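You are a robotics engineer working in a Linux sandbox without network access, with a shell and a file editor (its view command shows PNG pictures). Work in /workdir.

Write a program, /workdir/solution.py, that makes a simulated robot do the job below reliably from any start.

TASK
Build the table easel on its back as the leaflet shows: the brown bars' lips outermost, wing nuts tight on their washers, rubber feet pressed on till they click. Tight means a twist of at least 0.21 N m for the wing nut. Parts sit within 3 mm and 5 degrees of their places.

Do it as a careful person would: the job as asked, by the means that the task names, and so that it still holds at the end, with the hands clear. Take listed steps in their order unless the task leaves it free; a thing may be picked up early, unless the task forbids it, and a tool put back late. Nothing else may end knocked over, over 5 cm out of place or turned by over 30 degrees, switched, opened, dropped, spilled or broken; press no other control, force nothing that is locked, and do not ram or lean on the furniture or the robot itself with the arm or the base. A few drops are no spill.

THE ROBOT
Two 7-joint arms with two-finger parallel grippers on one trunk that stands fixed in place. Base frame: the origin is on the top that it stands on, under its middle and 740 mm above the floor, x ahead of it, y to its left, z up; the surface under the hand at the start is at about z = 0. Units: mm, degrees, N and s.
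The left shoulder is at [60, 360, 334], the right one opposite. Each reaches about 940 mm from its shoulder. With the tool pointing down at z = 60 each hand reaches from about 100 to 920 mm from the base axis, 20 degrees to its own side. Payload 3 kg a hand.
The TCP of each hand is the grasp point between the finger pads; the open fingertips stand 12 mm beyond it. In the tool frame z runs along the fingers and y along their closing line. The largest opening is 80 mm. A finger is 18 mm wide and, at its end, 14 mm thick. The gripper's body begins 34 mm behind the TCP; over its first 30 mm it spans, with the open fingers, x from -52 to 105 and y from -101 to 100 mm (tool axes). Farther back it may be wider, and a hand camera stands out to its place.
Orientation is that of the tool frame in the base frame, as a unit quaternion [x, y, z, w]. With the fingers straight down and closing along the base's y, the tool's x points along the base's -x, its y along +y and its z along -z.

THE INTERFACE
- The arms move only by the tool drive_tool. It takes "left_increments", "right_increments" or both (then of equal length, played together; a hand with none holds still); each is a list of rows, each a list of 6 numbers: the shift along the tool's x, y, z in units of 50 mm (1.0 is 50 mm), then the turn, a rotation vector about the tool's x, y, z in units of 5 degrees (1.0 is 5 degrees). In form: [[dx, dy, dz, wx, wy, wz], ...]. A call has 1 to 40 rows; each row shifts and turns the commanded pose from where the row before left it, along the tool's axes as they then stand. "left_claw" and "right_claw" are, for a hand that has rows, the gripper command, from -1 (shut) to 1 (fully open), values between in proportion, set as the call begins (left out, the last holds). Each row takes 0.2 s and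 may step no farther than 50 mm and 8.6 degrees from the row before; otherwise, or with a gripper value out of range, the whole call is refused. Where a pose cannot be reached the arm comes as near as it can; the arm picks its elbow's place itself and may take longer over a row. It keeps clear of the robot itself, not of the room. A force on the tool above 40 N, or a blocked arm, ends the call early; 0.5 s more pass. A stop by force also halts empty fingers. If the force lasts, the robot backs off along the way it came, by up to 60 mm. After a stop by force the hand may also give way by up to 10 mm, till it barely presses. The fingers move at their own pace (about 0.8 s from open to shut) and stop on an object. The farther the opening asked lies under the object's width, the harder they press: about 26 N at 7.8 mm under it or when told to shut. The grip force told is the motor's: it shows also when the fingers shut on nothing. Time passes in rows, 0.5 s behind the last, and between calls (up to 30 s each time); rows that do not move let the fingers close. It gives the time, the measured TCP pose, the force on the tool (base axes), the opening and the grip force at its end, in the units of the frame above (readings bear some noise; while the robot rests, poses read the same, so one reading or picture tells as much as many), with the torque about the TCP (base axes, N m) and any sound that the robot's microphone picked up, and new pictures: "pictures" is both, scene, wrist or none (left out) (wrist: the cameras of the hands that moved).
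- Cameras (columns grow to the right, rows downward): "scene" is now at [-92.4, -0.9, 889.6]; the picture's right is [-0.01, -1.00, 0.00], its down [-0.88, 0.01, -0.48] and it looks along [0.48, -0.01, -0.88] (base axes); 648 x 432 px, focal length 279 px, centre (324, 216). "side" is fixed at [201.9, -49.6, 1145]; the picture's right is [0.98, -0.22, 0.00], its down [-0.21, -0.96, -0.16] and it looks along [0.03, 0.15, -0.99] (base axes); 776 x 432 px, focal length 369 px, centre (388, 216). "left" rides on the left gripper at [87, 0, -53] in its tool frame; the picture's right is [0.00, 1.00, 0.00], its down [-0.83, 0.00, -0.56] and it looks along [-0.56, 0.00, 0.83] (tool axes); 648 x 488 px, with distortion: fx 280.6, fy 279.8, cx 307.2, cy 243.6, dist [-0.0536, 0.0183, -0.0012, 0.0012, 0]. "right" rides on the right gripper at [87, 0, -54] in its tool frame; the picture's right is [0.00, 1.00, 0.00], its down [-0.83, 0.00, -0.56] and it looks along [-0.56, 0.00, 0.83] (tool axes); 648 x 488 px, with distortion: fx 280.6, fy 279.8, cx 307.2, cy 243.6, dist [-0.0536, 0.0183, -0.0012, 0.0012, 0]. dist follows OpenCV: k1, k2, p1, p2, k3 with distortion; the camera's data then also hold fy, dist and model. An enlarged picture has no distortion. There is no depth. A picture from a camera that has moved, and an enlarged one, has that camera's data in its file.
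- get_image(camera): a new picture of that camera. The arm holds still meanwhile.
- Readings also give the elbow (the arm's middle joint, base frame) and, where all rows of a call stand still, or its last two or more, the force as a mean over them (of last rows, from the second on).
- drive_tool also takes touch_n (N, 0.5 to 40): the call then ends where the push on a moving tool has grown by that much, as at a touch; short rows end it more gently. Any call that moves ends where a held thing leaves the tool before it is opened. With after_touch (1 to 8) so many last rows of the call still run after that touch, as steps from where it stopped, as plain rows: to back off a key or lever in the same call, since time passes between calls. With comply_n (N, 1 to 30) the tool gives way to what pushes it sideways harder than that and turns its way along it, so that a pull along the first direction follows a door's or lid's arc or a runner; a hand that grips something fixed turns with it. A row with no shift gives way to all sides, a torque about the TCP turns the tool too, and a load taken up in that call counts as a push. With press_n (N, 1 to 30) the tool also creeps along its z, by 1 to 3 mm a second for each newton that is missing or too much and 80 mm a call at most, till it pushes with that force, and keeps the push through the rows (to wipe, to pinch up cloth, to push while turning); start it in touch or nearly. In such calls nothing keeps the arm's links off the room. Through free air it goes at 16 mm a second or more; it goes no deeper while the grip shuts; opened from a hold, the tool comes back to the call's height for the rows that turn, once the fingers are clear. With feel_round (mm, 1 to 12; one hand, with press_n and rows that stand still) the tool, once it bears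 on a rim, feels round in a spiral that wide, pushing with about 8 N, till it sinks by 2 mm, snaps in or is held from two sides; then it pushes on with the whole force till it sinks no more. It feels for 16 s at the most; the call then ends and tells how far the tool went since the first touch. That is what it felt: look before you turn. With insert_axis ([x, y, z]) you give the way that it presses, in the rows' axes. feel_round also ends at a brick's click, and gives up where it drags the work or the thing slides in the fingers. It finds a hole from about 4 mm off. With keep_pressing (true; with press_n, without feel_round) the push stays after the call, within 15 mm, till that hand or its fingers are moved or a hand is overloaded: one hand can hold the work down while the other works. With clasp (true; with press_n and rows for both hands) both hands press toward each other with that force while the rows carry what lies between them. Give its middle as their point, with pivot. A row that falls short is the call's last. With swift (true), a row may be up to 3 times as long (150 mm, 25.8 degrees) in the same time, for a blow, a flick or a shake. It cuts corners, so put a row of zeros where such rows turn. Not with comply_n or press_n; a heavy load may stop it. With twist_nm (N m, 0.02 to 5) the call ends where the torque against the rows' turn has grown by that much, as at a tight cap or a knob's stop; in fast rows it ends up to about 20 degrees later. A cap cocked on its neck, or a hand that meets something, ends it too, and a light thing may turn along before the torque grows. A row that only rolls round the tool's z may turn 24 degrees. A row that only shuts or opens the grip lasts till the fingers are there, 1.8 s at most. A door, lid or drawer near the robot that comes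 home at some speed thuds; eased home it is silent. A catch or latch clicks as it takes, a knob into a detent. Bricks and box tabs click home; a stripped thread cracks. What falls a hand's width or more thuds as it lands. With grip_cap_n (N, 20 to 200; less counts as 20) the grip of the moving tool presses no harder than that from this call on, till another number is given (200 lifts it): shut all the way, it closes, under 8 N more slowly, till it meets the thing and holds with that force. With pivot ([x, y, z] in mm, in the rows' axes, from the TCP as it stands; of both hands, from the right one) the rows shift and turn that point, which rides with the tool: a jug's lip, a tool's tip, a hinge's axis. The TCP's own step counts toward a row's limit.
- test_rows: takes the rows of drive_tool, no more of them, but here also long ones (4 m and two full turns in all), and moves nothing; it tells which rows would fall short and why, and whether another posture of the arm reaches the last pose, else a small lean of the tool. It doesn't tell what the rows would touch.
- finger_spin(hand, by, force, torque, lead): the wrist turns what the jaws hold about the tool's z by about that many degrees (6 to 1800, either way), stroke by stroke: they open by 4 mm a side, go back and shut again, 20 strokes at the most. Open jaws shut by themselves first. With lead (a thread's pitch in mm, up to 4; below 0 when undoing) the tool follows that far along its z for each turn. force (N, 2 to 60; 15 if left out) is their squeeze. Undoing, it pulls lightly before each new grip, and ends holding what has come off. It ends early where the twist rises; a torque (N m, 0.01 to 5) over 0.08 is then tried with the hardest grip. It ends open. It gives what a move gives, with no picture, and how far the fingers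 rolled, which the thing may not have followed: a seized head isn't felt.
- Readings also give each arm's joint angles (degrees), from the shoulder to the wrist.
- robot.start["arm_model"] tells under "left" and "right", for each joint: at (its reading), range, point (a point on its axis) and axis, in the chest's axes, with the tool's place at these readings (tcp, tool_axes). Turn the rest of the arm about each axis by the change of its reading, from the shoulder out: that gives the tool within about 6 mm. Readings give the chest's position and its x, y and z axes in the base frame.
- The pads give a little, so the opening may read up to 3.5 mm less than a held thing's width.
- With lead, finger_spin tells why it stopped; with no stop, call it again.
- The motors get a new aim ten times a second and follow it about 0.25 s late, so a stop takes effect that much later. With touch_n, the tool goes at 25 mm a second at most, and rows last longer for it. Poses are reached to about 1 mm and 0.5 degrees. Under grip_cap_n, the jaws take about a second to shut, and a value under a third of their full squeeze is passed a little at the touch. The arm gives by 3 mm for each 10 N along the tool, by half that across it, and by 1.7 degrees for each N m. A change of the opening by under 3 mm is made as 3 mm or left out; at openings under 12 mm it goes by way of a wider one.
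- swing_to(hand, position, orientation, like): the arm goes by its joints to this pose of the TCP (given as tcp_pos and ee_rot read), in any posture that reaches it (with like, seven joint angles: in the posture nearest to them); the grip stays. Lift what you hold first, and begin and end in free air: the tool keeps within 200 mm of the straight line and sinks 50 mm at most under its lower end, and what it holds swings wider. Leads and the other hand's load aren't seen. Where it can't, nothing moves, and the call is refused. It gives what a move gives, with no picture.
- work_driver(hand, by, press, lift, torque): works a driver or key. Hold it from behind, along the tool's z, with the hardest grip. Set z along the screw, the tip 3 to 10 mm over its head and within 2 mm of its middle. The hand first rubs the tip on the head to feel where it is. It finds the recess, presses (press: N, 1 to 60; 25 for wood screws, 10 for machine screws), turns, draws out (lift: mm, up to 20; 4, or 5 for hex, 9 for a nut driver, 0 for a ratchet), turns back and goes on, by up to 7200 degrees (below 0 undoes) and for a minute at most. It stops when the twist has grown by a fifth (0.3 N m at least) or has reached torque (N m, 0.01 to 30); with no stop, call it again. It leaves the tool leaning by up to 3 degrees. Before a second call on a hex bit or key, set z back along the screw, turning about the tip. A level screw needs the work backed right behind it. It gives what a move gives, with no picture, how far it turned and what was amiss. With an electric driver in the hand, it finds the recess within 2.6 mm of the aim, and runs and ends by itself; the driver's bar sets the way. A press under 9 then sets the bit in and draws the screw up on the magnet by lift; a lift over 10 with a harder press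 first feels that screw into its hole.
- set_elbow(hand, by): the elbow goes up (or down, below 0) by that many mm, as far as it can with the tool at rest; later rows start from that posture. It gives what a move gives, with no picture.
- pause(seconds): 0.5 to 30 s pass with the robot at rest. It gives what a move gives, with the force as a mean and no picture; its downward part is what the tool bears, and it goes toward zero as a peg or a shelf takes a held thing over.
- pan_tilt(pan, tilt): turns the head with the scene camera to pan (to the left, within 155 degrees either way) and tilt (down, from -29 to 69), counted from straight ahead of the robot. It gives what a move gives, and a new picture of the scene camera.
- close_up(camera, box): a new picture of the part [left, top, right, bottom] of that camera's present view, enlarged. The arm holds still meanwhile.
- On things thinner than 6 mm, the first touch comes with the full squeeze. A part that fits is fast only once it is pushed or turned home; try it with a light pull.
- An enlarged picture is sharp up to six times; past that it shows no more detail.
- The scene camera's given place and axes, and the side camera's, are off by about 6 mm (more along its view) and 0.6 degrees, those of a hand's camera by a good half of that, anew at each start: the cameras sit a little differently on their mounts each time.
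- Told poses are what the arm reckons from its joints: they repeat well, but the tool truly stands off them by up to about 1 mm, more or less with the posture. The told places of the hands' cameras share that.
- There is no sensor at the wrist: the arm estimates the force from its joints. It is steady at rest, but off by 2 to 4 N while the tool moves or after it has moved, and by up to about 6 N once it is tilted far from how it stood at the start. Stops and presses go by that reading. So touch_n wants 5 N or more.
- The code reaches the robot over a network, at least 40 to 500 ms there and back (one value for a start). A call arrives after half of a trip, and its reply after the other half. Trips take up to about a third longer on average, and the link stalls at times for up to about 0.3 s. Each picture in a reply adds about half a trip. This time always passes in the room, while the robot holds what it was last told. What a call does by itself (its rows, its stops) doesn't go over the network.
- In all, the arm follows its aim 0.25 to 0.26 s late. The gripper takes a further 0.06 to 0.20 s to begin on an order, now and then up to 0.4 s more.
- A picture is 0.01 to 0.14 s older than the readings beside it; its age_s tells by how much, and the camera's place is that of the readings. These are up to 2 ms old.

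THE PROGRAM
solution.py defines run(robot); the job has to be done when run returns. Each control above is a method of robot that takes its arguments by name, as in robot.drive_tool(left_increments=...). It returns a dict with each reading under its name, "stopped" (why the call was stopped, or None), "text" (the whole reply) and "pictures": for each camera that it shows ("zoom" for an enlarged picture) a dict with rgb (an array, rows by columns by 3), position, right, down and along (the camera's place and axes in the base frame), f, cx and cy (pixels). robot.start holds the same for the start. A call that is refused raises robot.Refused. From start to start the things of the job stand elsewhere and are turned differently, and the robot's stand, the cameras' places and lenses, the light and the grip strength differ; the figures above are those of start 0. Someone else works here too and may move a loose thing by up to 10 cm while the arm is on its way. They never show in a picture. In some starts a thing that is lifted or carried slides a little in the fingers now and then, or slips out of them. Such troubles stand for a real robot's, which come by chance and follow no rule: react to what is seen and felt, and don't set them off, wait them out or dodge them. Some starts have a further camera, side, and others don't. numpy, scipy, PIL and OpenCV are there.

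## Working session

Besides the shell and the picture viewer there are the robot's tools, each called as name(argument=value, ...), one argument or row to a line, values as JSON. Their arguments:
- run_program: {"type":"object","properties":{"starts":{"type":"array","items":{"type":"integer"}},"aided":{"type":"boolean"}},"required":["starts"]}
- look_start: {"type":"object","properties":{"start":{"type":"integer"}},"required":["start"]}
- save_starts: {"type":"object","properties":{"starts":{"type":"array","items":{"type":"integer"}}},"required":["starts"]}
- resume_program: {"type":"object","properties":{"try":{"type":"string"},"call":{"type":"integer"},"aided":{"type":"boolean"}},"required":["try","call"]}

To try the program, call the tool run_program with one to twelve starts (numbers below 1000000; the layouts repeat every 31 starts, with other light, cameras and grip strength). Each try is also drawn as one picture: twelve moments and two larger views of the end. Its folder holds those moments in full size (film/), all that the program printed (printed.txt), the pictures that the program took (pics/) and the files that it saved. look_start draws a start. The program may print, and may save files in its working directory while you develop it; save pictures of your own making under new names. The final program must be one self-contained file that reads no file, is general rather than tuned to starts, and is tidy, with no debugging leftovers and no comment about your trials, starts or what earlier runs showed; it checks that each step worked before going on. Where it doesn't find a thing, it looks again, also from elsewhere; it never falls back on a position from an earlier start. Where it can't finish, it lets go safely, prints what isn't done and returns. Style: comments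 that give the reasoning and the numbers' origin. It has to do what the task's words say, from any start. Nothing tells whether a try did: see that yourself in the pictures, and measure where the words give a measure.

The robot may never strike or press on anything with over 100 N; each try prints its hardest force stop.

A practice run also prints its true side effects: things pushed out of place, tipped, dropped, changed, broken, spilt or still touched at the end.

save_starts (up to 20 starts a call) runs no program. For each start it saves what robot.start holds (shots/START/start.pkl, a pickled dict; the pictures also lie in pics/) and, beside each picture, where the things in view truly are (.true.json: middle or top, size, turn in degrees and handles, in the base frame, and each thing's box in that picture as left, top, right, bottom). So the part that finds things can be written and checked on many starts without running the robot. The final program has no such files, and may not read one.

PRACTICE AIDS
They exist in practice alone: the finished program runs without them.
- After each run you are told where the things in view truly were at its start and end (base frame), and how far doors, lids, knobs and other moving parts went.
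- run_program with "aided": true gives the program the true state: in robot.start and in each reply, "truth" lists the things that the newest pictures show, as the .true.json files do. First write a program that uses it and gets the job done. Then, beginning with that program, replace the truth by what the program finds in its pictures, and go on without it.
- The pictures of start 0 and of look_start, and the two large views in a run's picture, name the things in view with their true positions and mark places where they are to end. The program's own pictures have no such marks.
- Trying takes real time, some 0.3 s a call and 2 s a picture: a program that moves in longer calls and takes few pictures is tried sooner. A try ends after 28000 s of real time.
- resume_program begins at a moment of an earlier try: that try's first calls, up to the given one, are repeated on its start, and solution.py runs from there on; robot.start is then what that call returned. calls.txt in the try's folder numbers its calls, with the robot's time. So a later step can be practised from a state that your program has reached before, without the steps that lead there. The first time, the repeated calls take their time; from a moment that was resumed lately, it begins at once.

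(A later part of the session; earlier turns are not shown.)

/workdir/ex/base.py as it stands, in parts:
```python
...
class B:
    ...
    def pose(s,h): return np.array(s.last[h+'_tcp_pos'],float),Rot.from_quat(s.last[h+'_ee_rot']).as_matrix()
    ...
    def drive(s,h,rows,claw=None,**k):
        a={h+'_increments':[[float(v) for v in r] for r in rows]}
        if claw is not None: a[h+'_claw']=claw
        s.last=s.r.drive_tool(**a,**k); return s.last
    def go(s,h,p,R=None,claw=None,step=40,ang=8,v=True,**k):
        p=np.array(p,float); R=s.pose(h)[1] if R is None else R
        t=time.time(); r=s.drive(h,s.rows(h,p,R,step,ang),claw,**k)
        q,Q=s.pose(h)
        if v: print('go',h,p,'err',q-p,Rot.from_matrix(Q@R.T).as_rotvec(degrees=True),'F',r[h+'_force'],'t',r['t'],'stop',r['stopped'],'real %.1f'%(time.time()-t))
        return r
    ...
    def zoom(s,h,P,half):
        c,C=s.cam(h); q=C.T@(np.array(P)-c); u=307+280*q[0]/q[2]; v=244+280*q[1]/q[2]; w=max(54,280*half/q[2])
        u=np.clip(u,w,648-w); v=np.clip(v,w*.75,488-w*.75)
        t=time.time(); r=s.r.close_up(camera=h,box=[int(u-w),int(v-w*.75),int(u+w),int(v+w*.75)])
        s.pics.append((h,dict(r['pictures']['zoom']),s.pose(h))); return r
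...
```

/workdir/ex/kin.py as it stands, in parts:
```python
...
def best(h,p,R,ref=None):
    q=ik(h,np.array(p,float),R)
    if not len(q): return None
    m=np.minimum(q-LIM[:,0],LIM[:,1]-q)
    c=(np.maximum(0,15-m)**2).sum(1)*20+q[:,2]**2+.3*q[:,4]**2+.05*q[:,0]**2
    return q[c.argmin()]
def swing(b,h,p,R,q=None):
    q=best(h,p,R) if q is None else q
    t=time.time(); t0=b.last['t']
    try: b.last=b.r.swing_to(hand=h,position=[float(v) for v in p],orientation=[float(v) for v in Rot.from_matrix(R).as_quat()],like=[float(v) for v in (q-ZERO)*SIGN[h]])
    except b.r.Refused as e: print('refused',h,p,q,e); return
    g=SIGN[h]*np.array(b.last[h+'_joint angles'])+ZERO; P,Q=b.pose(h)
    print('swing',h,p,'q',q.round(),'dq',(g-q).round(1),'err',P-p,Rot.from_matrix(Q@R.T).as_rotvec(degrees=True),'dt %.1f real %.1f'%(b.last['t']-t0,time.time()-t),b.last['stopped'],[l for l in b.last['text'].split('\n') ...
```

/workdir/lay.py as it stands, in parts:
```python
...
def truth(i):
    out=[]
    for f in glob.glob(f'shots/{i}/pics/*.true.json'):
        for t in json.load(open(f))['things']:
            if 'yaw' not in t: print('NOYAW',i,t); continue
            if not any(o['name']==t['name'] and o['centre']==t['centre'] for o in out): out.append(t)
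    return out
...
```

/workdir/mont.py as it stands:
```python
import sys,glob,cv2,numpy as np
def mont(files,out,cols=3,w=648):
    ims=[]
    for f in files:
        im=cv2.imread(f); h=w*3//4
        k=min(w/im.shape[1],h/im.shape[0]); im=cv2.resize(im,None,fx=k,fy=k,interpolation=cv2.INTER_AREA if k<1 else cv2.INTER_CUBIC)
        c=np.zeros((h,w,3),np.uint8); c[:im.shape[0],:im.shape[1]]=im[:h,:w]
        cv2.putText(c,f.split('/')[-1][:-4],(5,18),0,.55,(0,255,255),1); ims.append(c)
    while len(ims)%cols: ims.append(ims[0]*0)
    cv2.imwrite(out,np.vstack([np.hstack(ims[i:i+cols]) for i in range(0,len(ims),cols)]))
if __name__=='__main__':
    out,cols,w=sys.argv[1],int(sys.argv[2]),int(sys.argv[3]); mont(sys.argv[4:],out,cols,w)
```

```bash
cd /workdir; mkdir -p src
cat > src/a_base.py <<'E'
import itertools

import cv2
import numpy as np
from scipy import ndimage
from scipy.optimize import least_squares
from scipy.spatial import ConvexHull
from scipy.spatial.transform import Rotation

HANDS = ("left", "right")
OTHER = {"left": "right", "right": "left"}


class Trouble(Exception):
    """A step did not work; the caller tries another way or gives up."""


# ---------------------------------------------------------------- poses
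# A pose is a 4 x 4 matrix; lengths are in mm and angles in degrees.

def shift(x=0.0, y=0.0, z=0.0):
    T = np.eye(4)
    T[:3, 3] = x, y, z
    return T


def turn(axis, angle):
    i, j = {"x": (1, 2), "y": (2, 0), "z": (0, 1)}[axis]
    c, s = np.cos(np.radians(angle)), np.sin(np.radians(angle))
    T = np.eye(4)
    T[i, i], T[i, j], T[j, i], T[j, j] = c, -s, s, c
    return T


def twist(v):
    """The pose for a shift v[:3] and a rotation vector v[3:]."""
    T = shift(*v[:3])
    T[:3, :3] = Rotation.from_rotvec(v[3:], degrees=True).as_matrix()
    return T


def untwist(T):
    return np.r_[T[:3, 3], Rotation.from_matrix(T[:3, :3]).as_rotvec(degrees=True)]


def inv(T):
    out = np.eye(4)
    out[:3, :3] = T[:3, :3].T
    out[:3, 3] = -T[:3, :3].T @ T[:3, 3]
    return out


def carry(T, points):
    return np.asarray(points, float) @ T[:3, :3].T + T[:3, 3]


def flat(x, y, z=0.0, yaw=0.0):
    return shift(x, y, z) @ turn("z", yaw)


def heading(v):
    return np.degrees(np.arctan2(v[1], v[0]))


def wrap(angle):
    return (angle + 180) % 360 - 180


def norm(v):
    return np.linalg.norm(v, axis=-1)


def down(point, yaw, tilt=0.0):
    """Tool pose with the fingers down and the camera's side toward yaw; tilt raises that side."""
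    return flat(*point, yaw) @ turn("x", 180) @ turn("y", tilt)


def raised(T, by):
    return shift(z=by) @ T

E
cat > src/b_arm.py <<'E'

# ---------------------------------------------------------------- the arms
# Link lengths and joint ranges are those of robot.start["arm_model"], put in Denavit-Hartenberg
# form (a, d, alpha). A joint reading r stands for the angle SIGN * r + ZERO.

SHOULDER = {"left": np.array([60.0, 360, 334]), "right": np.array([60.0, -360, 334])}
SIGN = {"left": np.array([-1, 1, -1, -1, -1, -1, -1]), "right": np.array([1, 1, 1, -1, 1, -1, 1])}
ZERO = np.array([0, 0, 0, 0, 0, 180, 45])
LINKS = [(0, 0, 0), (0, 0, -90), (0, 316, 90), (82.5, 0, 90), (-82.5, 384, -90), (0, 0, 90), (88, 0, 90)]
TOOL = shift(z=207) @ turn("z", 135)
RANGE = np.array([[-164, 164], [-99, 99], [-164, 164], [-174, -6], [-164, 164], [1, 213], [-164, 164]])

# Balls (x, y, z, radius) that fill the seven links and the hand, each in its own frame.
BALLS = [
    [(0, -70, 0, 58), (0, -30, 0, 60), (0, 0, -70, 60), (0, 0, -120, 60), (0, 0, -170, 60)],
    [(0, 0, 30, 60), (0, 0, 70, 58), (0, -70, 0, 58), (0, -120, 0, 58), (0, -170, 0, 58)],
    [(0, 0, -60, 55), (0, 0, -100, 60), (80, 55, 0, 55), (80, 20, 0, 55)],
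    [(0, 0, 20, 55), (0, 0, 55, 55), (-80, 95, 0, 58), (-80, 60, 0, 55)],
    [(0, 0, -220, 55), (0, 50, -180, 42), (0, 80, -130, 30), (0, 88, -80, 30), (0, 35, 0, 50), (0, 78, 0, 50)],
    [(0, 0, 5, 50), (86, 35, 0, 47), (86, -10, 0, 47)],
    [(0, 0, 70, 46), (35, 35, 82, 30), (55, 55, 84, 25)],
    [(0, y, z, 24) for y in (-80, -48, -16, 16, 48, 80) for z in (-54, -86)]
    + [(88, 0, -63, 21), (55, 0, -80, 14), (-40, 0, -62, 23)],
]
BALL_LINK = np.array([i for i, link in enumerate(BALLS) for _ in link])
BALL_AT = np.array([ball for link in BALLS for ball in link], float)
# What never moves: the two arms' plinths and the camera mast between them with its clamp.
FIXED = np.array(
    [(60 + x, side + y, z, r) for side in (360, -360)
     for x, y, z, r in [(0, 0, 35, 74), (0, 0, 95, 68), (-80, 35, 25, 62), (-80, -35, 25, 62), (-70, 0, 65, 62)]]
    + [(0, 0, 25, 48), (0, 0, 70, 42), (40, 0, 110, 30), (-5, 0, 115, 36), (-70, 0, 120, 38)]
    + [(-10 - 0.25 * rise, 0, 150 + rise, 26) for rise in range(0, 760, 38)], float)


def link_frames(hand, q):
    """Frames of the seven links and of the tool for the postures q: (n, 8, 4, 4)."""
    q = np.radians(np.atleast_2d(q))
    T, frames = shift(*SHOULDER[hand]), []
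    for i, (a, d, alpha) in enumerate(LINKS):
        J = np.tile(np.eye(4), (len(q), 1, 1))
        J[:, 0, 0] = J[:, 1, 1] = np.cos(q[:, i])
        J[:, 1, 0] = np.sin(q[:, i])
        J[:, 0, 1] = -J[:, 1, 0]
        T = T @ (turn("x", alpha) @ shift(a, 0, d)) @ J
        frames.append(T)
    return np.stack(frames + [T @ TOOL], 1)


def solve_arm(hand, T):
    """All postures that reach T, in closed form for every third degree of the last joint.

    The last joint fixes the wrist centre, whose distance from the shoulder gives the elbow's bend;
    the forearm lies square to the sixth axis (two ways), and the shoulder follows (two ways).
    """
    def dot(a, b):
        return (a * b).sum(-1, keepdims=True)

    x7, y7, z7, centre = (T @ inv(TOOL))[:3].T
    q7 = np.radians(np.repeat(np.arange(-162, 163, 3.0), 4))[:, None]
    wrist_way = np.resize([1, 1, -1, -1], len(q7))[:, None]
    shoulder_way = np.resize([1, -1], len(q7))[:, None]
    x6, z6 = np.cos(q7) * x7 - np.sin(q7) * y7, np.sin(q7) * x7 + np.cos(q7) * y7
    reach = centre - 88 * x6 - SHOULDER[hand]
    upper, fore, offset = 316, 384, 82.5
    a, b = upper * fore - offset ** 2, offset * (upper + fore)
    with np.errstate(invalid="ignore", divide="ignore"):
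        spare = dot(reach, reach) - upper ** 2 - fore ** 2 - 2 * offset ** 2
        q4 = -np.arccos(spare / 2 / np.hypot(a, b)) - np.arctan2(b, a)
        s, c = np.sin(q4), np.cos(q4)
        across, along = upper * s + offset * c - offset, upper * c - offset * s + fore
        u, v = dot(x6, reach), -dot(z7, reach)
        q6 = np.arctan2(u, v) + wrist_way * np.arccos(along / np.hypot(u, v))
        z5, x5 = np.sin(q6) * x6 - np.cos(q6) * z7, np.cos(q6) * x6 + np.sin(q6) * z7
        x4 = (reach - along * z5) / across
        q5 = np.arctan2(dot(x4, z6), dot(x4, x5))
        z3, x3 = s * x4 + c * z5, c * x4 - s * z5
        q2 = shoulder_way * np.arccos(z3[:, 2:])
        q1 = np.arctan2(shoulder_way * z3[:, 1:2], shoulder_way * z3[:, :1])
        x2 = np.c_[np.cos(q2) * np.cos(q1), np.cos(q2) * np.sin(q1), -np.sin(q2)]
        q3 = np.arctan2(dot(x3, np.c_[-np.sin(q1), np.cos(q1), 0 * q1]), dot(x3, x2))
        q = np.degrees(np.c_[q1, q2, q3, q4, q5, q6, q7])
        q[:, 5] = (q[:, 5] + 70) % 360 - 70
    return q[((q >= RANGE[:, 0]) & (q <= RANGE[:, 1])).all(1)]


def awkwardness(q):
    """0 for a plain elbow-up posture; grows with twisted links and near the joints' ends."""
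    room = np.minimum(q - RANGE[:, 0], RANGE[:, 1] - q)
    wanted = np.array([20, 12, 20, 8, 20, 15, 15])
    return (6 * (np.maximum(0, 1 - room / wanted) ** 2).sum(-1)
            + (q[..., 2] / 50) ** 2 + (q[..., 4] / 70) ** 2 + (q[..., 0] / 130) ** 2)


def arm_balls(frames, extra):
    """Centres (n, m, 3) and radii of an arm's balls; extra ones ride with the tool."""
    balls = np.vstack([BALL_AT, extra])
    F = frames[:, np.r_[BALL_LINK, [7] * len(extra)].astype(int)]
    return np.einsum("nmij,mj->nmi", F[..., :3, :3], balls[:, :3]) + F[..., :3, 3], balls[:, 3]


def gap(a, ra, b, rb):
    """Least distance between two sets of balls, for each posture."""
    squares = (a * a).sum(-1)[..., None] + (b * b).sum(-1)[..., None, :] - 2 * a @ np.swapaxes(b, -1, -2)
    return (np.sqrt(np.maximum(squares, 0)) - ra[:, None] - rb).min((-2, -1))

E
cat > build.py <<'E'
import sys,glob
parts=[f for f in sorted(glob.glob('src/*.py'))]
extra=[a for a in sys.argv[1:] if not a.startswith('-')]
out='lib.py' if '-l' in sys.argv else 'solution.py'
open(out,'w').write(''.join(open(f).read() for f in parts+extra))
E
cat > ex/e4.py <<'E'
import pickle
def run(robot):
    rng=np.random.default_rng(0); out=[]
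    T=down([330,-250,250],180); q=solve_arm('right',T); q=q[awkwardness(q).argmin()]
    def sw(h,T):
        q=solve_arm(h,T); q=q[awkwardness(q).argmin()]
        return robot.swing_to(hand=h,position=T[:3,3].tolist(),orientation=Rotation.from_matrix(T[:3,:3]).as_quat().tolist(),like=((q-ZERO)*SIGN[h]).tolist())
    sw('left',down([400,500,400],180)); r=sw('right',down([400,-250,200],180))
    T0=np.eye(4); T0[:3,3]=r['right_tcp_pos']; T0[:3,:3]=Rotation.from_quat(r['right_ee_rot']).as_matrix()
    import time; t0=time.time()
    for i in range(400):
        if i%2: a=rng.uniform(-130,130); d=rng.uniform(110,300); p=[60+d*np.cos(np.radians(a)),-360+d*np.sin(np.radians(a)),rng.uniform(12,120)]
        else: p=[rng.uniform(0,220),rng.uniform(-200,60),rng.uniform(12,200)]
        T=down(p,rng.uniform(-180,180),rng.choice([0,0,-25,25]))
        v=untwist(inv(T0)@T); row=np.r_[v[:3]/50,v[3:]/5]
        try: txt=robot.test_rows(right_increments=[row.tolist()])['text']
        except robot.Refused as e: txt='REF '+str(e)
        out.append((T,txt))
        if time.time()-t0>400: break
    print(len(out),time.time()-t0)
    pickle.dump((r,out),open('o.pkl','wb'))
E
python3 build.py ex/e4.py
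python3 - <<'E'
import pickle,cv2,numpy as np
exec(open('src/a_base.py').read()); exec(open('src/b_arm.py').read())
ims=[]
for i,c in ((3,'scene'),(9,'scene'),(10,'scene'),(7,'scene'),(4,'scene'),(0,'side')):
    s=pickle.load(open(f'shots/{i}/start.pkl','rb')); p=s['pictures'][c]; im=p['rgb'][...,::-1].copy()
    B=[FIXED]
    for h in HANDS:
        C,r=arm_balls(link_frames(h,SIGN[h]*np.array(s[h+'_joint angles'])+ZERO),np.zeros((0,4))); B.append(np.c_[C[0],r])
    for b in np.vstack(B):
        d=b[:3]-p['position']; z=d@p['along']
        if z>100: cv2.circle(im,(int(p['cx']+p['f']*d@p['right']/z),int(p['cy']+p['f']*d@p['down']/z)),int(p['f']*b[3]/z),(0,0,255),1)
    ims.append(im[:432,:648])
cv2.imwrite('pics/a.png',np.vstack([np.hstack(ims[:3]),np.hstack(ims[3:])]))
E
```

```text
(no output)
```

View /workdir/pics/a.png

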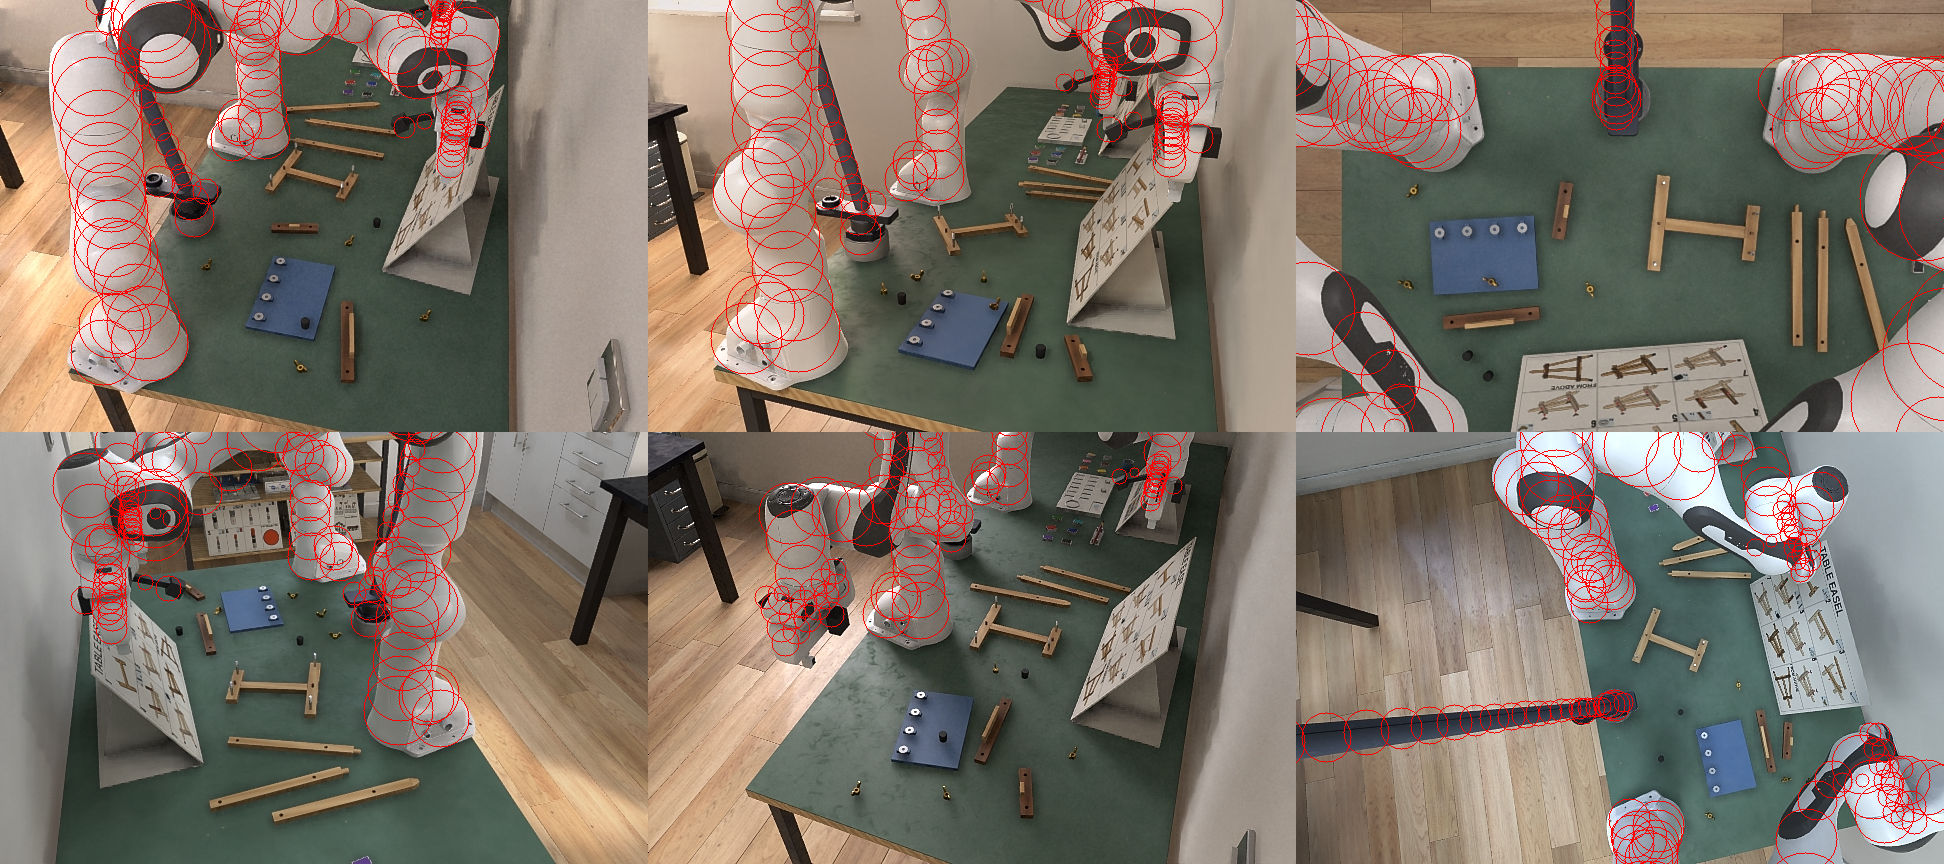

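run_program(
  starts=[0],
)

```text
start 0: the program ran to its end; ended at 85 s after 402 calls; force stops 0; side effects: none; picture: runs/008_start0/film.png
truly, at the start (base frame, mm): easel back frame middle [207.0, 146.0, 25.0], turned -34.0 degrees; easel leg middle [370.0, 345.0, 6.0], turned -11.0 degrees; easel leg middle [354.0, 415.0, 6.0], turned 3.0 degrees; easel mast middle [413.0, 478.0, 6.0], turned -170.0 degrees; canvas ledge middle [419.0, -198.0, 16.0], turned -93.0 degrees; top clamp bar middle [482.0, -211.0, 12.0], turned -108.0 degrees; wing nut middle [512.0, -343.0, 9.0], turned -103.0 degrees; wing nut middle [450.0, -319.0, 9.0], turned -179.0 degrees; wing nut middle [207.0, -368.0, 9.0], turned 138.0 degrees; rubber foot middle [102.0, -181.0, 10.0], turned 97.0 degrees; rubber foot middle [187.0, -60.0, 10.0], turned 169.0 degrees; easel leaflet middle [582.0, 74.0, 133.0], turned -91.0 degrees; fittings board middle [290.0, -220.0, 9.0], turned -90.0 degrees
truly, at the end (base frame, mm): easel back frame middle [207.0, 146.0, 25.0], turned -34.0 degrees; easel leg middle [370.0, 345.0, 6.0], turned -11.0 degrees; easel leg middle [354.0, 415.0, 6.0], turned 3.0 degrees; easel mast middle [413.0, 478.0, 6.0], turned -170.0 degrees; canvas ledge middle [419.0, -198.0, 16.0], turned -93.0 degrees; top clamp bar middle [482.0, -211.0, 12.0], turned -108.0 degrees; wing nut middle [379.0, -18.0, 9.0], turned -94.0 degrees; wing nut middle [512.0, -343.0, 9.0], turned -103.0 degrees; wing nut middle [450.0, -319.0, 9.0], turned -179.0 degrees; wing nut middle [207.0, -368.0, 9.0], turned 138.0 degrees; rubber foot middle [102.0, -181.0, 10.0], turned 97.0 degrees; rubber foot middle [187.0, -60.0, 10.0], turned 169.0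 degrees; fittings board middle [290.0, -220.0, 9.0], turned -90.0 degrees; easel leaflet middle [582.0, 74.0, 133.0], turned -91.0 degrees; black paint pan middle [303.0, 609.0, 6.0], turned -92.0 degrees; watercolour brush middle [386.0, 690.0, 15.0], turned 0.0 degrees
400 204.53687357902527
```

```bash
cd /workdir; python3 - <<'E'
s=open('src/b_arm.py').read()
s=s.replace("(-80, 35, 25, 62), (-80, -35, 25, 62), (-70, 0, 65, 62)]","(-60, 45, 20, 60), (-60, -45, 20, 60), (-70, 0, 65, 62)]")
s=s.replace("[(0, 0, -220, 55), (0, 50","[(0, 0, -260, 56), (0, 0, -220, 55), (0, 50")
open('src/b_arm.py','w').write(s)
E
cat > t.py <<'E'
import pickle,collections,re
exec(open('src/a_base.py').read()); exec(open('src/b_arm.py').read())
np.set_printoptions(precision=0,suppress=True,linewidth=200)
r,out=pickle.load(open('runs/008_start0/o.pkl','rb'))
print(collections.Counter(re.sub(r'[-\d.]+','#',t) for T,t in out).most_common(14))
rows=[]
for T,t in out:
    q=solve_arm('right',T)
    ok='no clear' not in t
    if not len(q): rows.append((-999,ok,T,None,t)); continue
    C,rad=arm_balls(link_frames('right',q),np.array([(0,47,3,12),(0,-47,3,12),(0,55,-20,14),(0,-55,-20,14)]))
    L=np.r_[BALL_LINK,[7]*4]; far=L>=4; near=L<=1
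    g1=gap(C[:,far],rad[far],C[:,near],rad[near]); g2=gap(C[:,L>=2],rad[L>=2],FIXED[:10,:3],FIXED[:10,3]); g3=gap(C[:,L>=2],rad[L>=2],FIXED[10:,:3],FIXED[10:,3]); g4=gap(C[:,L==7],rad[L==7],C[:,(L>=2)&(L<=4)],rad[(L>=2)&(L<=4)])
    g=np.min([g1,g2,g3,g4],0); i=g.argmax(); rows.append((g[i],ok,T,(np.array([g1[i],g2[i],g3[i],g4[i]]),q[i]),t))
for lo,hi in zip([-1000,-100,-30,-20,-10,0,5,10,15,20,30,40],[-100,-30,-20,-10,0,5,10,15,20,30,40,200]):
    s=[x for x in rows if lo<=x[0]<hi]; print(lo,hi,len(s),sum(x[1] for x in s))
for x in sorted(rows,key=lambda x:x[0]):
    if (x[0]>8 and not x[1]) or (x[0]<-8 and x[1]): print(round(x[0]),x[1],x[2][:3,3],round(heading(x[2][:,0])),x[3],x[4][37:90])
E
python3 t.py | cut -c1-2600
```

```text
[('every row is in reach', 116), ("right hand would fall short: row # (row #: the arm would meet the robot's body; short by # mm and # degrees; another posture of the arm reaches the last pose)", 59), ('right hand would fall short: row # (row #: joint # at its end (# is at the shoulder); short by # mm and # degrees; another posture of the arm reaches the last pose)', 38), ("right hand would fall short: row # (row #: the arm would meet the robot's body; short by # mm and # degrees; no clear posture reaches the last pose from here; it does with the tool turned by [#, #, #] degrees about the base axes)", 38), ('right hand would fall short: row # (row #: joint #, # at its end (# is at the shoulder); short by # mm and # degrees; another posture of the arm reaches the last pose)', 37), ("right hand would fall short: row # (row #: the arm would meet the robot's body; short by # mm and # degrees; no clear posture reaches the last pose from here)", 30), ('right hand would fall short: row # (row #: joint # at its end (# is at the shoulder); short by #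 mm and # degrees; no clear posture reaches the last pose from here; it does with the tool turned by [#, #, #] degrees about the base axes)', 28), ('right hand would fall short: row # (row #: joint # at its end (# is at the shoulder); short by # mm and # degrees; no clear posture reaches the last pose from here)', 23), ('right hand would fall short: row # (row #: joint #, # at its end (# is at the shoulder); short by # mm and # degrees; no clear posture reaches the last pose from here; it does with the tool turned by [#, #, #] degrees about the base axes)', 17), ('right hand would fall short: row # (row #: joint #, # at its end (# is at the shoulder); short by # mm and # degrees; no clear posture reaches the last pose from here)', 11), ('right hand would fall short: row # (row #: joint #, #, # at its end (# is at the shoulder); short by # mm and # degrees; another posture of the arm reaches the last pose)', 1), ('right hand would fall short: row # (row #: joint #, #, # at its end (# is at the shoulder); short by # mm and # degrees; no clear posture reaches the last pose from here)', 1), ('right hand would fall short: row # (row #: joint #, #, # at its end (# is at the shoulder); short by # mm and # degrees; no clear posture reaches the last pose from here; it does with the tool turned by [#, #, #] degrees about the base axes)', 1)]
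-1000 -100 28 0
-100 -30 36 1
-30 -20 18 0
-20 -10 18 6
-10 0 21 9
0 5 8 7
5 10 23 9
10 15 15 8
15 20 22 11
20 30 18 12
30 40 27 22
40 200 166 166
-46 True [60. 44. 17.] -113 (array([144., 135., -46.,  66.]), array([ -47.,  -36.,  138., -134.,   44.,  127.,   33.])) ow 1: the arm would meet the robot's body; short by 5
-18 True [ 64.  51. 133.] 147 (array([106., 184., -18.,  67.]), array([-138.,    1., -133., -155.,   64.,  156.,  108.])) 
-17 True [125. -62.  31.] 130 (array([124., 137., -17.,  70.]), array([-127.,  -27., -144., -146.,  126.,  199.,   54.])) ow 1: the arm would meet the robot's body; short by 2
-16 True [ 97.  48. 106.] -27 (array([130., 152., -16.,  61.]), array([-154.,  -21., -117., -143.,  -53.,  125.,   24.])) ow 1: the arm would meet the robot's body; short by 8
-15 True [136.  43.  24.] 16 (array([109., 143., -15.,  48.]), array([ 138.,   35.,  -51., -154.,  -30.,  183.,  -27.])) ow 1: the arm would meet the robot's body; short by 6
-13 True [ 43.  53. 138.] 11 (array([110., 159., -13.,  50.]), array([  -3.,   10.,   91., -153.,  -21.,  151.,  -39.])) ow 1: the arm would meet the robot's body; short by 1
-13 True [ 27. -40.  63.] -41 (array([ 92., 136., -13.,  79.]), array([ 146.,    8.,  -45., -162.,  113.,  158., -102.])) ow 1: joint 4 at its end (1 is at the shoulder); shor
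9 False [  -5. -202.  103.] 166 (array([ 9., 34., 45., 49.]), array([-133.,    6., -122., -167., -163.,  197.,  -33.])) ow 1: joint 4 at its end (1 is at the shoulder); shor
9 False [ -31. -511.  102.] -11 (array([  9.,  30., 290.,  51.]), array([ 131.,    6.,  115., -166.,  163.,  197.,  -42.])) ow 1: the arm would meet the robot's body; short by 4
9 False [ 222. -442.   68.] -96 (array([ 12.,   9., 231.,  64.]), array([  66.,   24.,  -39., -168.,  139.,  189., -150.])) ow 1: the arm would meet the robot's body; short by 1
9 False [ 184. -259.  105.] -83 (array([  9.,  28., 213.,  50.]), array([ -15.,   -7.,   46., -169., -162.,  197.,  141.])) ow 1: joint 4 at its end (1 is at the shoulder); shor
10 False [ 132. -193.   76.] -180 (array([10., 13., 18., 55.]), array([ -15.,  -23.,  132., -167.,  150.,  190.,   12.])) ow 1: joint 4 at its end (1 is at the shoulder); shor
10 False [ 132. -236.  105.] 15 (array([ 10.,  30., 127.,  63.]), array([ -80.,    9.,  148., -171.,  164.,  197.,  114.])) ow 1: joint 2, 4 at its end (1 is at the shoulder); s
10 False [ 195. -252.  103.] -74 (array([ 10.,  29., 210.,  52.]), array([ 153.,    6., -121., -166., -164.,  197.,  135.])) ow 1: joint 2, 4 at its end (1 is at the shoulder); s
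12 False [  -1. -199.   75.] -143 (array([14., 12., 43., 74.]), array([ -34.,   -5.,  136., -166., -162.,  191.,  -87.])) ow 1: joint 4 at its end (1 is at the shoulder); shor
12 False [ 179. -269.   26.] -135 (array([26., 12., 41., 51.]), array([ -38.,  -41.,  113., -173.,   75.,  129.,   -6.])) ow 1: the arm would meet the robot's body; short by 4
13 False [  11. -521.   81.] -83 (array([ 13.,  50., 324.,  52.]), array([ -50.,    4.,  -64., -167., -163.,  192.,   -3.])) ow 1: the arm would meet the robot's body; short by 3
13 False [  71. -545.  110.] 22 (array([ 13.,  29., 320.,  61.]), array([  10.,   10.,  -50., -169.,  138.,  202.,   24.])) ow 1: the arm would meet the robot's body; short by 3
14 False [ 238. -315.   94.] 68 (array([ 14.,  46., 259.,  56.]), array([ -61.,    5.,   83., -164.,  163.,  196.,   15.])) ow 1: the arm would meet the robot's body; short by 9
14 False [  25. -184.  103.] 2 (array([14., 21., 57., 70.]), array([  42.,    9.,   14., -168., -135.,  205.,   54.])) ow 1: joint 2, 4, 7 at its end (1 is at the shoulder)
17 False [ 197. -488.  106.] -22 (array([ 17.,  76., 316.,  71.]), array([-144.,    6.,  108., -164.,  162.,  199.,   48.])) ow 1: the arm would meet the robot's body; short by 2
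17 False [  86. -188.   84.] 144 (array([17., 25., 69., 54.]), array([  23.,    4.,   66., -166.,  163.,  193.,    6.])) ow 1: joint 4 at its end (1 is at the shoulder); shor
17 False [  77. -483.  111.] -126 (array([ 28.,  17., 342.,  71.]), array([-100.,   10.,   -6., -162., -163.,  213.,   48.])) ow 1: joint 4 at its end (1 is at the shoulder); shor
17 False [ 105. -213.   31.] 26 (array([26., 17., 90., 59.]), array([  27.,   12.,   20., -172., -135.,  174.,   21.])) ow 1: joint 4 at its end (1 is at the shoulder); shor
18 False [ 184. -493.  109.] 53 (array([ 18.,  32., 295.,  70.]), array([-115.,   -6.,   61., -165., -163.,  199.,  -78.])) ow 1: the arm would meet the robot's body; short by 2
19 False [  66. -537.   13.] 155 (array([ 45.,  19., 378.,  59.]), array([ -73.,   19.,   -2., -163.,  154.,  178., -159.])) ow 1: the arm would meet the robot's body; short by 3
19 False [ -51. -204.  102.] -175 (array([19., 38., 24., 54.]), array([  38.,    5.,   95., -163.,  162.,  198.,    9.])) ow 1: joint 4 at its end (1 is at the shoulder); shor
19 False [ -67. -540.   33.] 171 (array([ 75.,  19., 360.,  64.]), array([ -73.,   14.,  -27., -169.,  104.,  174., -150.])) ow 1: joint 4 at its end (1 is at the shoulder); shor
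19 False [  89. -176.   48.] 174 (array([38., 19., 74., 79.]), array([-158.,  -26., -161., -158., -146.,  197., -123.])) ow 1: joint 4 at its end (1 is at the shoulder); shor
20 False [ 154. -276.   75.] 85 (array([37., 20., 90., 49.]), array([ 113.,   30.,  -60., -161., -152.,  208.,  -15.])) ow 1: joint 2, 4 at its end (1 is at the shoulder); s
20 False [ 226. -426.  113.] 53 (array([ 20.,  35., 318.,  51.]), array([-142.,    7.,  128., -165.,  163.,  200.,   -6.])) ow 1: the arm would meet the robot's body; short by 1
23 False [  30. -171.  110.] 25 (array([23., 44., 25., 50.]), array([  -5.,    6.,  110., -163.,  164.,  200.,  141.])) ow 1: joint 2, 4 at its end (1 is at the shoulder); s
23 False [  90. -189.   72.] -160 (array([27., 23., 64., 79.]), array([ 111.,    6.,  -39., -166., -161.,  191., -102.])) ow 1: joint 2, 4 at its end (1 is at the shoulder); s
24 False [ -23. -527.   33.] -147 (array([ 81.,  24., 339.,  63.]), array([-125.,   14.,   -6., -164., -146.,  183.,   27.])) ow 1: joint 4 at its end (1 is at the shoulder); shor
25 False [ 248. -313.   18.] -65 (array([ 47.,  25., 285.,  71.]), array([ -36.,   18.,   24., -168., -122.,  171.,   39.])) ow 1: joint 4 at its end (1 is at the shoulder); shor
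25 False [ 132. -216.   35.] 125 (array([54., 25., 27., 48.]), array([ 130.,   37.,  -49., -155., -151.,  201.,  -27.])) ow 1: joint 4 at its end (1 is at the shoulder); shor
27 False [ 24. -82.  86.] -96 (array([29., 73., 27., 66.]), array([-131.,    2., -134., -164., -157.,  172., -147.])) ow 1: joint 4 at its end (1 is at the shoulder); shor
32 False [ -52. -174.   40.] -93 (array([83., 32., 76., 48.]), array([ -64.,  -13., -156., -165.,  121.,  186.,  -24.])) ow 1: joint 4 at its end (1 is at the shoulder); shor
37 False [ 227. -488.   36.] 100 (array([ 37.,  39., 325.,  73.]), array([ -37.,    5.,   -0., -174., -134.,  156., -138.])) ow 1: the arm would meet the robot's body; short by 2
38 False [ 241. -421.   75.] -136 (array([ 41.,  38., 338.,  59.]), array([ -60.,    8.,   53., -164.,  151.,  193., -159.])) ow 1: the arm would meet the robot's body; short by 1
39 False [  37. -138.  127.] 37 (array([52., 74., 39., 64.]), array([  85.,    1.,   54., -172.,  116.,  209., -150.])) ow 1: joint 4 at its end (1 is at the shoulder); shor
40 False [ 101. -210.  107.] -159 (array([40., 40., 91., 79.]), array([  40.,   13.,   10., -158., -162.,  213., -123.])) ow 1: joint 2, 4 at its end (1 is at the shoulder); s
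```

```bash
cd /workdir; cat > ex/e5.py <<'E'
def run(robot):
    b=B(robot); 
    swing(b,'right',[400,-300,300],down(180))
    def err(h,p,R):
        q,Q=b.pose(h); return np.r_[q-p,Rot.from_matrix(Q@R.T).as_rotvec(degrees=True)]
    f=open('log.txt','w')
    for p,yaw in (([300,50,100],90),([330,100,90],160),([280,0,80],-100)):
        p=np.array(p,float); R=down(yaw); swing(b,'left',p,R)
        print('swing',err('left',p,R),file=f)
        for i in range(2):
            b.drive('left',[[0]*6]); print('zero ',err('left',p,R),b.last['left_force'],file=f)
        for i in range(4):
            b.go('left',p,R,v=False); print('corr ',err('left',p,R),b.last['left_force'],b.last['t'],file=f)
        for d in ([.3,0,0],[.6,0,0],[.6,.5,0],[.6,.5,-5],[.6,.5,-10],[.6,.5,-20]):
            b.go('left',p+d,R,v=False,step=2); print('step ',d,err('left',p+d,R),b.last['left_force'],file=f)
        for a in (.2,.4,.6):
            b.go('left',p,down(yaw+a),v=False); print('yaw ',a,err('left',p,down(yaw+a)),file=f)
    # frame views
    c=np.array([207,146,20.])
    for yaw,tilt,dist in ((146,15,230),(56,15,230),(-34,15,230),(-124,15,230),(146,-5,200),(56,-5,200),(-100,30,260),(100,30,260)):
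        R=down(yaw,tilt); d=R@np.array([-.561,0,.828])-0.3*R@np.array([-.828,0,-.561]); d/=np.linalg.norm(d)
        p=c-d*dist-R@np.array([87,0,-53.5])
        h='right' if best('right',p,R) is not None else None
        if not h: continue
        if yaw==146 and tilt==15: swing(b,'left',[350,450,400],down(180))
        swing(b,h,p,R); b.zoom(h,c,150)
    for P,half,dist,views in (([365,400,6],190,300,((180,10),(90,15),(-100,10))),):
        swing(b,'right',[400,-300,300],down(180))
        for yaw,tilt in views:
            R=down(yaw,tilt); d=R@np.array([-.561,0,.828])-0.3*R@np.array([-.828,0,-.561]); d/=np.linalg.norm(d)
            p=np.array(P)-d*dist-R@np.array([87,0,-53.5]); 
            if best('left',p,R) is not None: swing(b,'left',p,R); b.zoom('left',P,half)
    swing(b,'left',[350,450,400],down(180))
    for P,half,dist,views in (([440,-205,12],125,220,((180,10),(-90,10),(90,10))),([379,-18,9],25,130,((180,20),(180,-20),(90,-20),(-130,-20))),([187,-60,10],25,130,((0,-20),(-60,-20))),([242,-194,18],25,130,((0,20),(60,-20)))):
        for yaw,tilt in views:
            R=down(yaw,tilt); d=R@np.array([-.561,0,.828])-0.3*R@np.array([-.828,0,-.561]); d/=np.linalg.norm(d)
            p=np.array(P)-d*dist-R@np.array([87,0,-53.5]); 
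            if best('right',p,R) is not None:
                q,Q=b.pose('right'); b.go('right',q+[0,0,max(0,150-q[2])],v=False); swing(b,'right',p+[0,0,60],R); b.go('right',p,v=False); b.zoom('right',P,half)
    pickle.dump(b.pics,open('zooms.pkl','wb'))
    print('\n'*3000)
E
cat ex/base.py ex/kin.py ex/e5.py > solution.py
```

```text
(no output)
```

run_program(
  starts=[0],
)

```text
start 0: the program ran to its end; ended at 171 s after 118 calls; force stops 0; side effects: none; picture: runs/009_start0/film.png
truly, at the start (base frame, mm): easel back frame middle [207.0, 146.0, 25.0], turned -34.0 degrees; easel leg middle [370.0, 345.0, 6.0], turned -11.0 degrees; easel leg middle [354.0, 415.0, 6.0], turned 3.0 degrees; easel mast middle [413.0, 478.0, 6.0], turned -170.0 degrees; canvas ledge middle [419.0, -198.0, 16.0], turned -93.0 degrees; top clamp bar middle [482.0, -211.0, 12.0], turned -108.0 degrees; wing nut middle [512.0, -343.0, 9.0], turned -103.0 degrees; wing nut middle [450.0, -319.0, 9.0], turned -179.0 degrees; wing nut middle [207.0, -368.0, 9.0], turned 138.0 degrees; rubber foot middle [102.0, -181.0, 10.0], turned 97.0 degrees; rubber foot middle [187.0, -60.0, 10.0], turned 169.0 degrees; easel leaflet middle [582.0, 74.0, 133.0], turned -91.0 degrees; fittings board middle [290.0, -220.0, 9.0], turned -90.0 degrees
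truly, at the end (base frame, mm): easel back frame middle [207.0, 146.0, 25.0], turned -34.0 degrees; easel leg middle [370.0, 345.0, 6.0], turned -11.0 degrees; easel leg middle [354.0, 415.0, 6.0], turned 3.0 degrees; easel mast middle [413.0, 478.0, 6.0], turned -170.0 degrees; canvas ledge middle [419.0, -198.0, 16.0], turned -93.0 degrees; top clamp bar middle [482.0, -211.0, 12.0], turned -108.0 degrees; easel washer middle [242.0, -142.0, 18.0], turned 90.0 degrees; easel washer middle [242.0, -194.0, 18.0], turned 90.0 degrees; easel washer middle [242.0, -246.0, 18.0], turned 90.0 degrees; easel washer middle [242.0, -298.0, 18.0], turned 90.0 degrees; wing nut middle [450.0, -319.0, 9.0], turned -179.0 degrees; wing nut middle [207.0, -368.0, 9.0], turned 138.0 degrees; rubber foot middle [102.0, -181.0, 10.0], turned 97.0 degrees; rubber foot middle [187.0, -60.0, 10.0], turned 169.0 degrees; fittings board middle [290.0, -220.0, 9.0], turned -90.0 degrees; black paint pan middle [303.0, 609.0, 6.0], turned -92.0 degrees
```

```bash
cd /workdir; d=$(ls -d runs/* | tail -1); cat $d/log.txt; grep refused $d/printed.txt; rm pics/a.png; python3 mont.py pics/a.png 5 390 $d/pics/*zoom.png
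```

```text
swing [-0.3   0.   -0.3  -0.16 -0.   -0.32]
zero  [ 0.1  -0.1   0.1  -0.08  0.08 -0.16] [0.0, -1.2, 2.1]
zero  [ 0.    0.    0.1  -0.08  0.08 -0.16] [0.0, -1.3, 2.1]
corr  [ 0.    0.    0.1  -0.08  0.08 -0.16] [0.1, -1.2, 2.0] 6.5
corr  [ 0.    0.    0.1  -0.08  0.08  0.4 ] [-1.0, -1.2, 1.5] 7.4
corr  [ 0.    0.    0.    0.24 -0.24 -0.  ] [-0.4, -1.2, 1.3] 8.2
corr  [ 0.    0.    0.    0.24 -0.24 -0.  ] [-0.5, -1.3, 1.3] 9.2
step  [0.3, 0, 0] [-0.2   0.1  -0.1  -0.32  0.16 -0.  ] [-0.3, -0.9, 1.5]
step  [0.6, 0, 0] [ 0.6   0.2   0.    0.16  0.16 -0.  ] [-0.6, 0.2, 0.6]
step  [0.6, 0.5, 0] [-0.3  -0.2  -0.3  -0.24 -0.24 -0.  ] [1.2, -1.4, 1.9]
step  [0.6, 0.5, -5] [-0.2   0.6   0.2  -0.08 -0.08 -0.  ] [0.4, -3.1, 3.6]
step  [0.6, 0.5, -10] [-0.1  -0.7  -0.6   0.32  0.16 -0.  ] [0.1, -0.2, 2.5]
step  [0.6, 0.5, -20] [-0.1  -0.4   0.4   0.32  0.16 -0.  ] [1.4, -0.7, 2.0]
yaw  0.2 [-0.5   1.1   0.   -0.16  0.16 -0.2 ]
yaw  0.4 [ 0.8  -0.4  -0.2  -0.16 -0.32  0.09]
yaw  0.6 [-0.2  -0.4  -0.1  -0.16  0.32 -0.11]
swing [ 0.4   0.2   0.1  -0.21  0.15  0.19]
zero  [ 0.1   0.1  -0.1  -0.21  0.15 -0.04] [-1.9, -2.1, -0.6]
zero  [ 0.2   0.    0.   -0.21  0.15 -0.04] [-1.9, -2.1, -0.7]
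corr  [ 0.2   0.1   0.    0.07 -0.25  0.08] [-0.8, -0.5, -0.4] 24.1
corr  [-0.9   0.1  -0.4   0.15  0.21 -0.15] [0.2, -0.4, 0.7] 25.0
corr  [ 0.2  -0.7   0.1   0.21 -0.15  0.08] [-0.6, 0.3, -1.4] 25.9
corr  [ 0.2   0.4   0.2  -0.27 -0.19 -0.04] [0.1, -0.7, -0.2] 26.9
step  [0.3, 0, 0] [ 0.    0.3   0.2   0.17  0.32 -0.04] [0.3, -1.4, 0.2]
step  [0.6, 0, 0] [-0.3  -0.4   0.6  -0.13 -0.09 -0.04] [0.5, -0.9, 1.1]
step  [0.6, 0.5, 0] [ 0.    0.2  -0.8  -0.13 -0.09 -0.04] [0.4, -1.0, 1.7]
step  [0.6, 0.5, -5] [ 0.1   0.2   0.3  -0.13 -0.09 -0.04] [0.3, -0.5, 2.5]
step  [0.6, 0.5, -10] [-0.3  -0.9  -0.5   0.32 -0.17  0.08] [-1.0, -1.7, 2.5]
step  [0.6, 0.5, -20] [0.8  0.5  0.5  0.08 0.45 0.08] [0.4, -1.0, 0.5]
yaw  0.2 [-0.8   0.3  -0.1  -0.02 -0.11 -0.12]
yaw  0.4 [ 0.3  -0.7  -0.4  -0.02 -0.11  0.26]
yaw  0.6 [ 0.3   0.6  -0.5  -0.02 -0.11  0.06]
swing [-0.4  -0.2   0.4   0.22 -0.26  0.02]
zero  [-0.5  -0.2   0.5   0.22 -0.26 -0.14] [0.5, -0.4, 0.1]
zero  [-0.5  -0.2   0.5   0.22 -0.26 -0.14] [0.4, -0.4, 0.1]
corr  [ 0.1  -0.2  -0.5  -0.46  0.37 -0.14] [-0.3, -0.9, 1.4] 42.5
corr  [-0.1   0.7  -0.1   0.07 -0.09  0.34] [1.3, -1.7, 2.1] 43.4
corr  [ 0.5  -0.4  -0.1   0.15 -0.18 -0.14] [1.6, -0.3, 2.1] 44.3
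corr  [ 0.4  -0.7   0.1   0.03  0.32 -0.14] [0.9, 0.1, 1.4] 45.2
step  [0.3, 0, 0] [-0.4   0.6   0.    0.06 -0.25 -0.14] [-0.6, -1.9, 1.9]
step  [0.6, 0, 0] [-0.6   0.6  -0.1   0.06 -0.25  0.51] [-0.8, -1.2, 0.7]
step  [0.6, 0.5, 0] [ 0.8   0.3  -0.2   0.19  0.31  0.02] [-0.3, -0.6, 0.9]
step  [0.6, 0.5, -5] [ 0.4  -0.4   0.2  -0.38  0.28 -0.14] [1.4, -0.6, 2.2]
step  [0.6, 0.5, -10] [-0.1  -0.6   0.6   0.16 -0.01 -0.14] [0.4, -1.2, 2.3]
step  [0.6, 0.5, -20] [-0.3   0.1  -0.4   0.16 -0.01 -0.14] [1.3, -0.1, 3.2]
yaw  0.2 [ 0.3  -0.2   0.   -0.41 -0.05  0.14]
yaw  0.4 [ 0.1   0.6  -0.4   0.07 -0.09 -0.06]
yaw  0.6 [-0.1  -0.6  -0.3   0.16 -0.01  0.39]
refused right [156.86 179.82 175.6 ] [  82.9    15.78    0.2  -121.44  -17.31  128.95   -6.  ] it found no way there; nothing moved
refused right [225.27 249.63 183.93] [ 73.6   43.81   2.85 -72.79  -3.88  86.59  42.  ] it found no way there; nothing moved
refused right [ 172.69 -194.    127.84] [  -1.5   -33.37   63.44 -170.23 -140.85  199.52   69.  ] it found no way there; nothing moved
```

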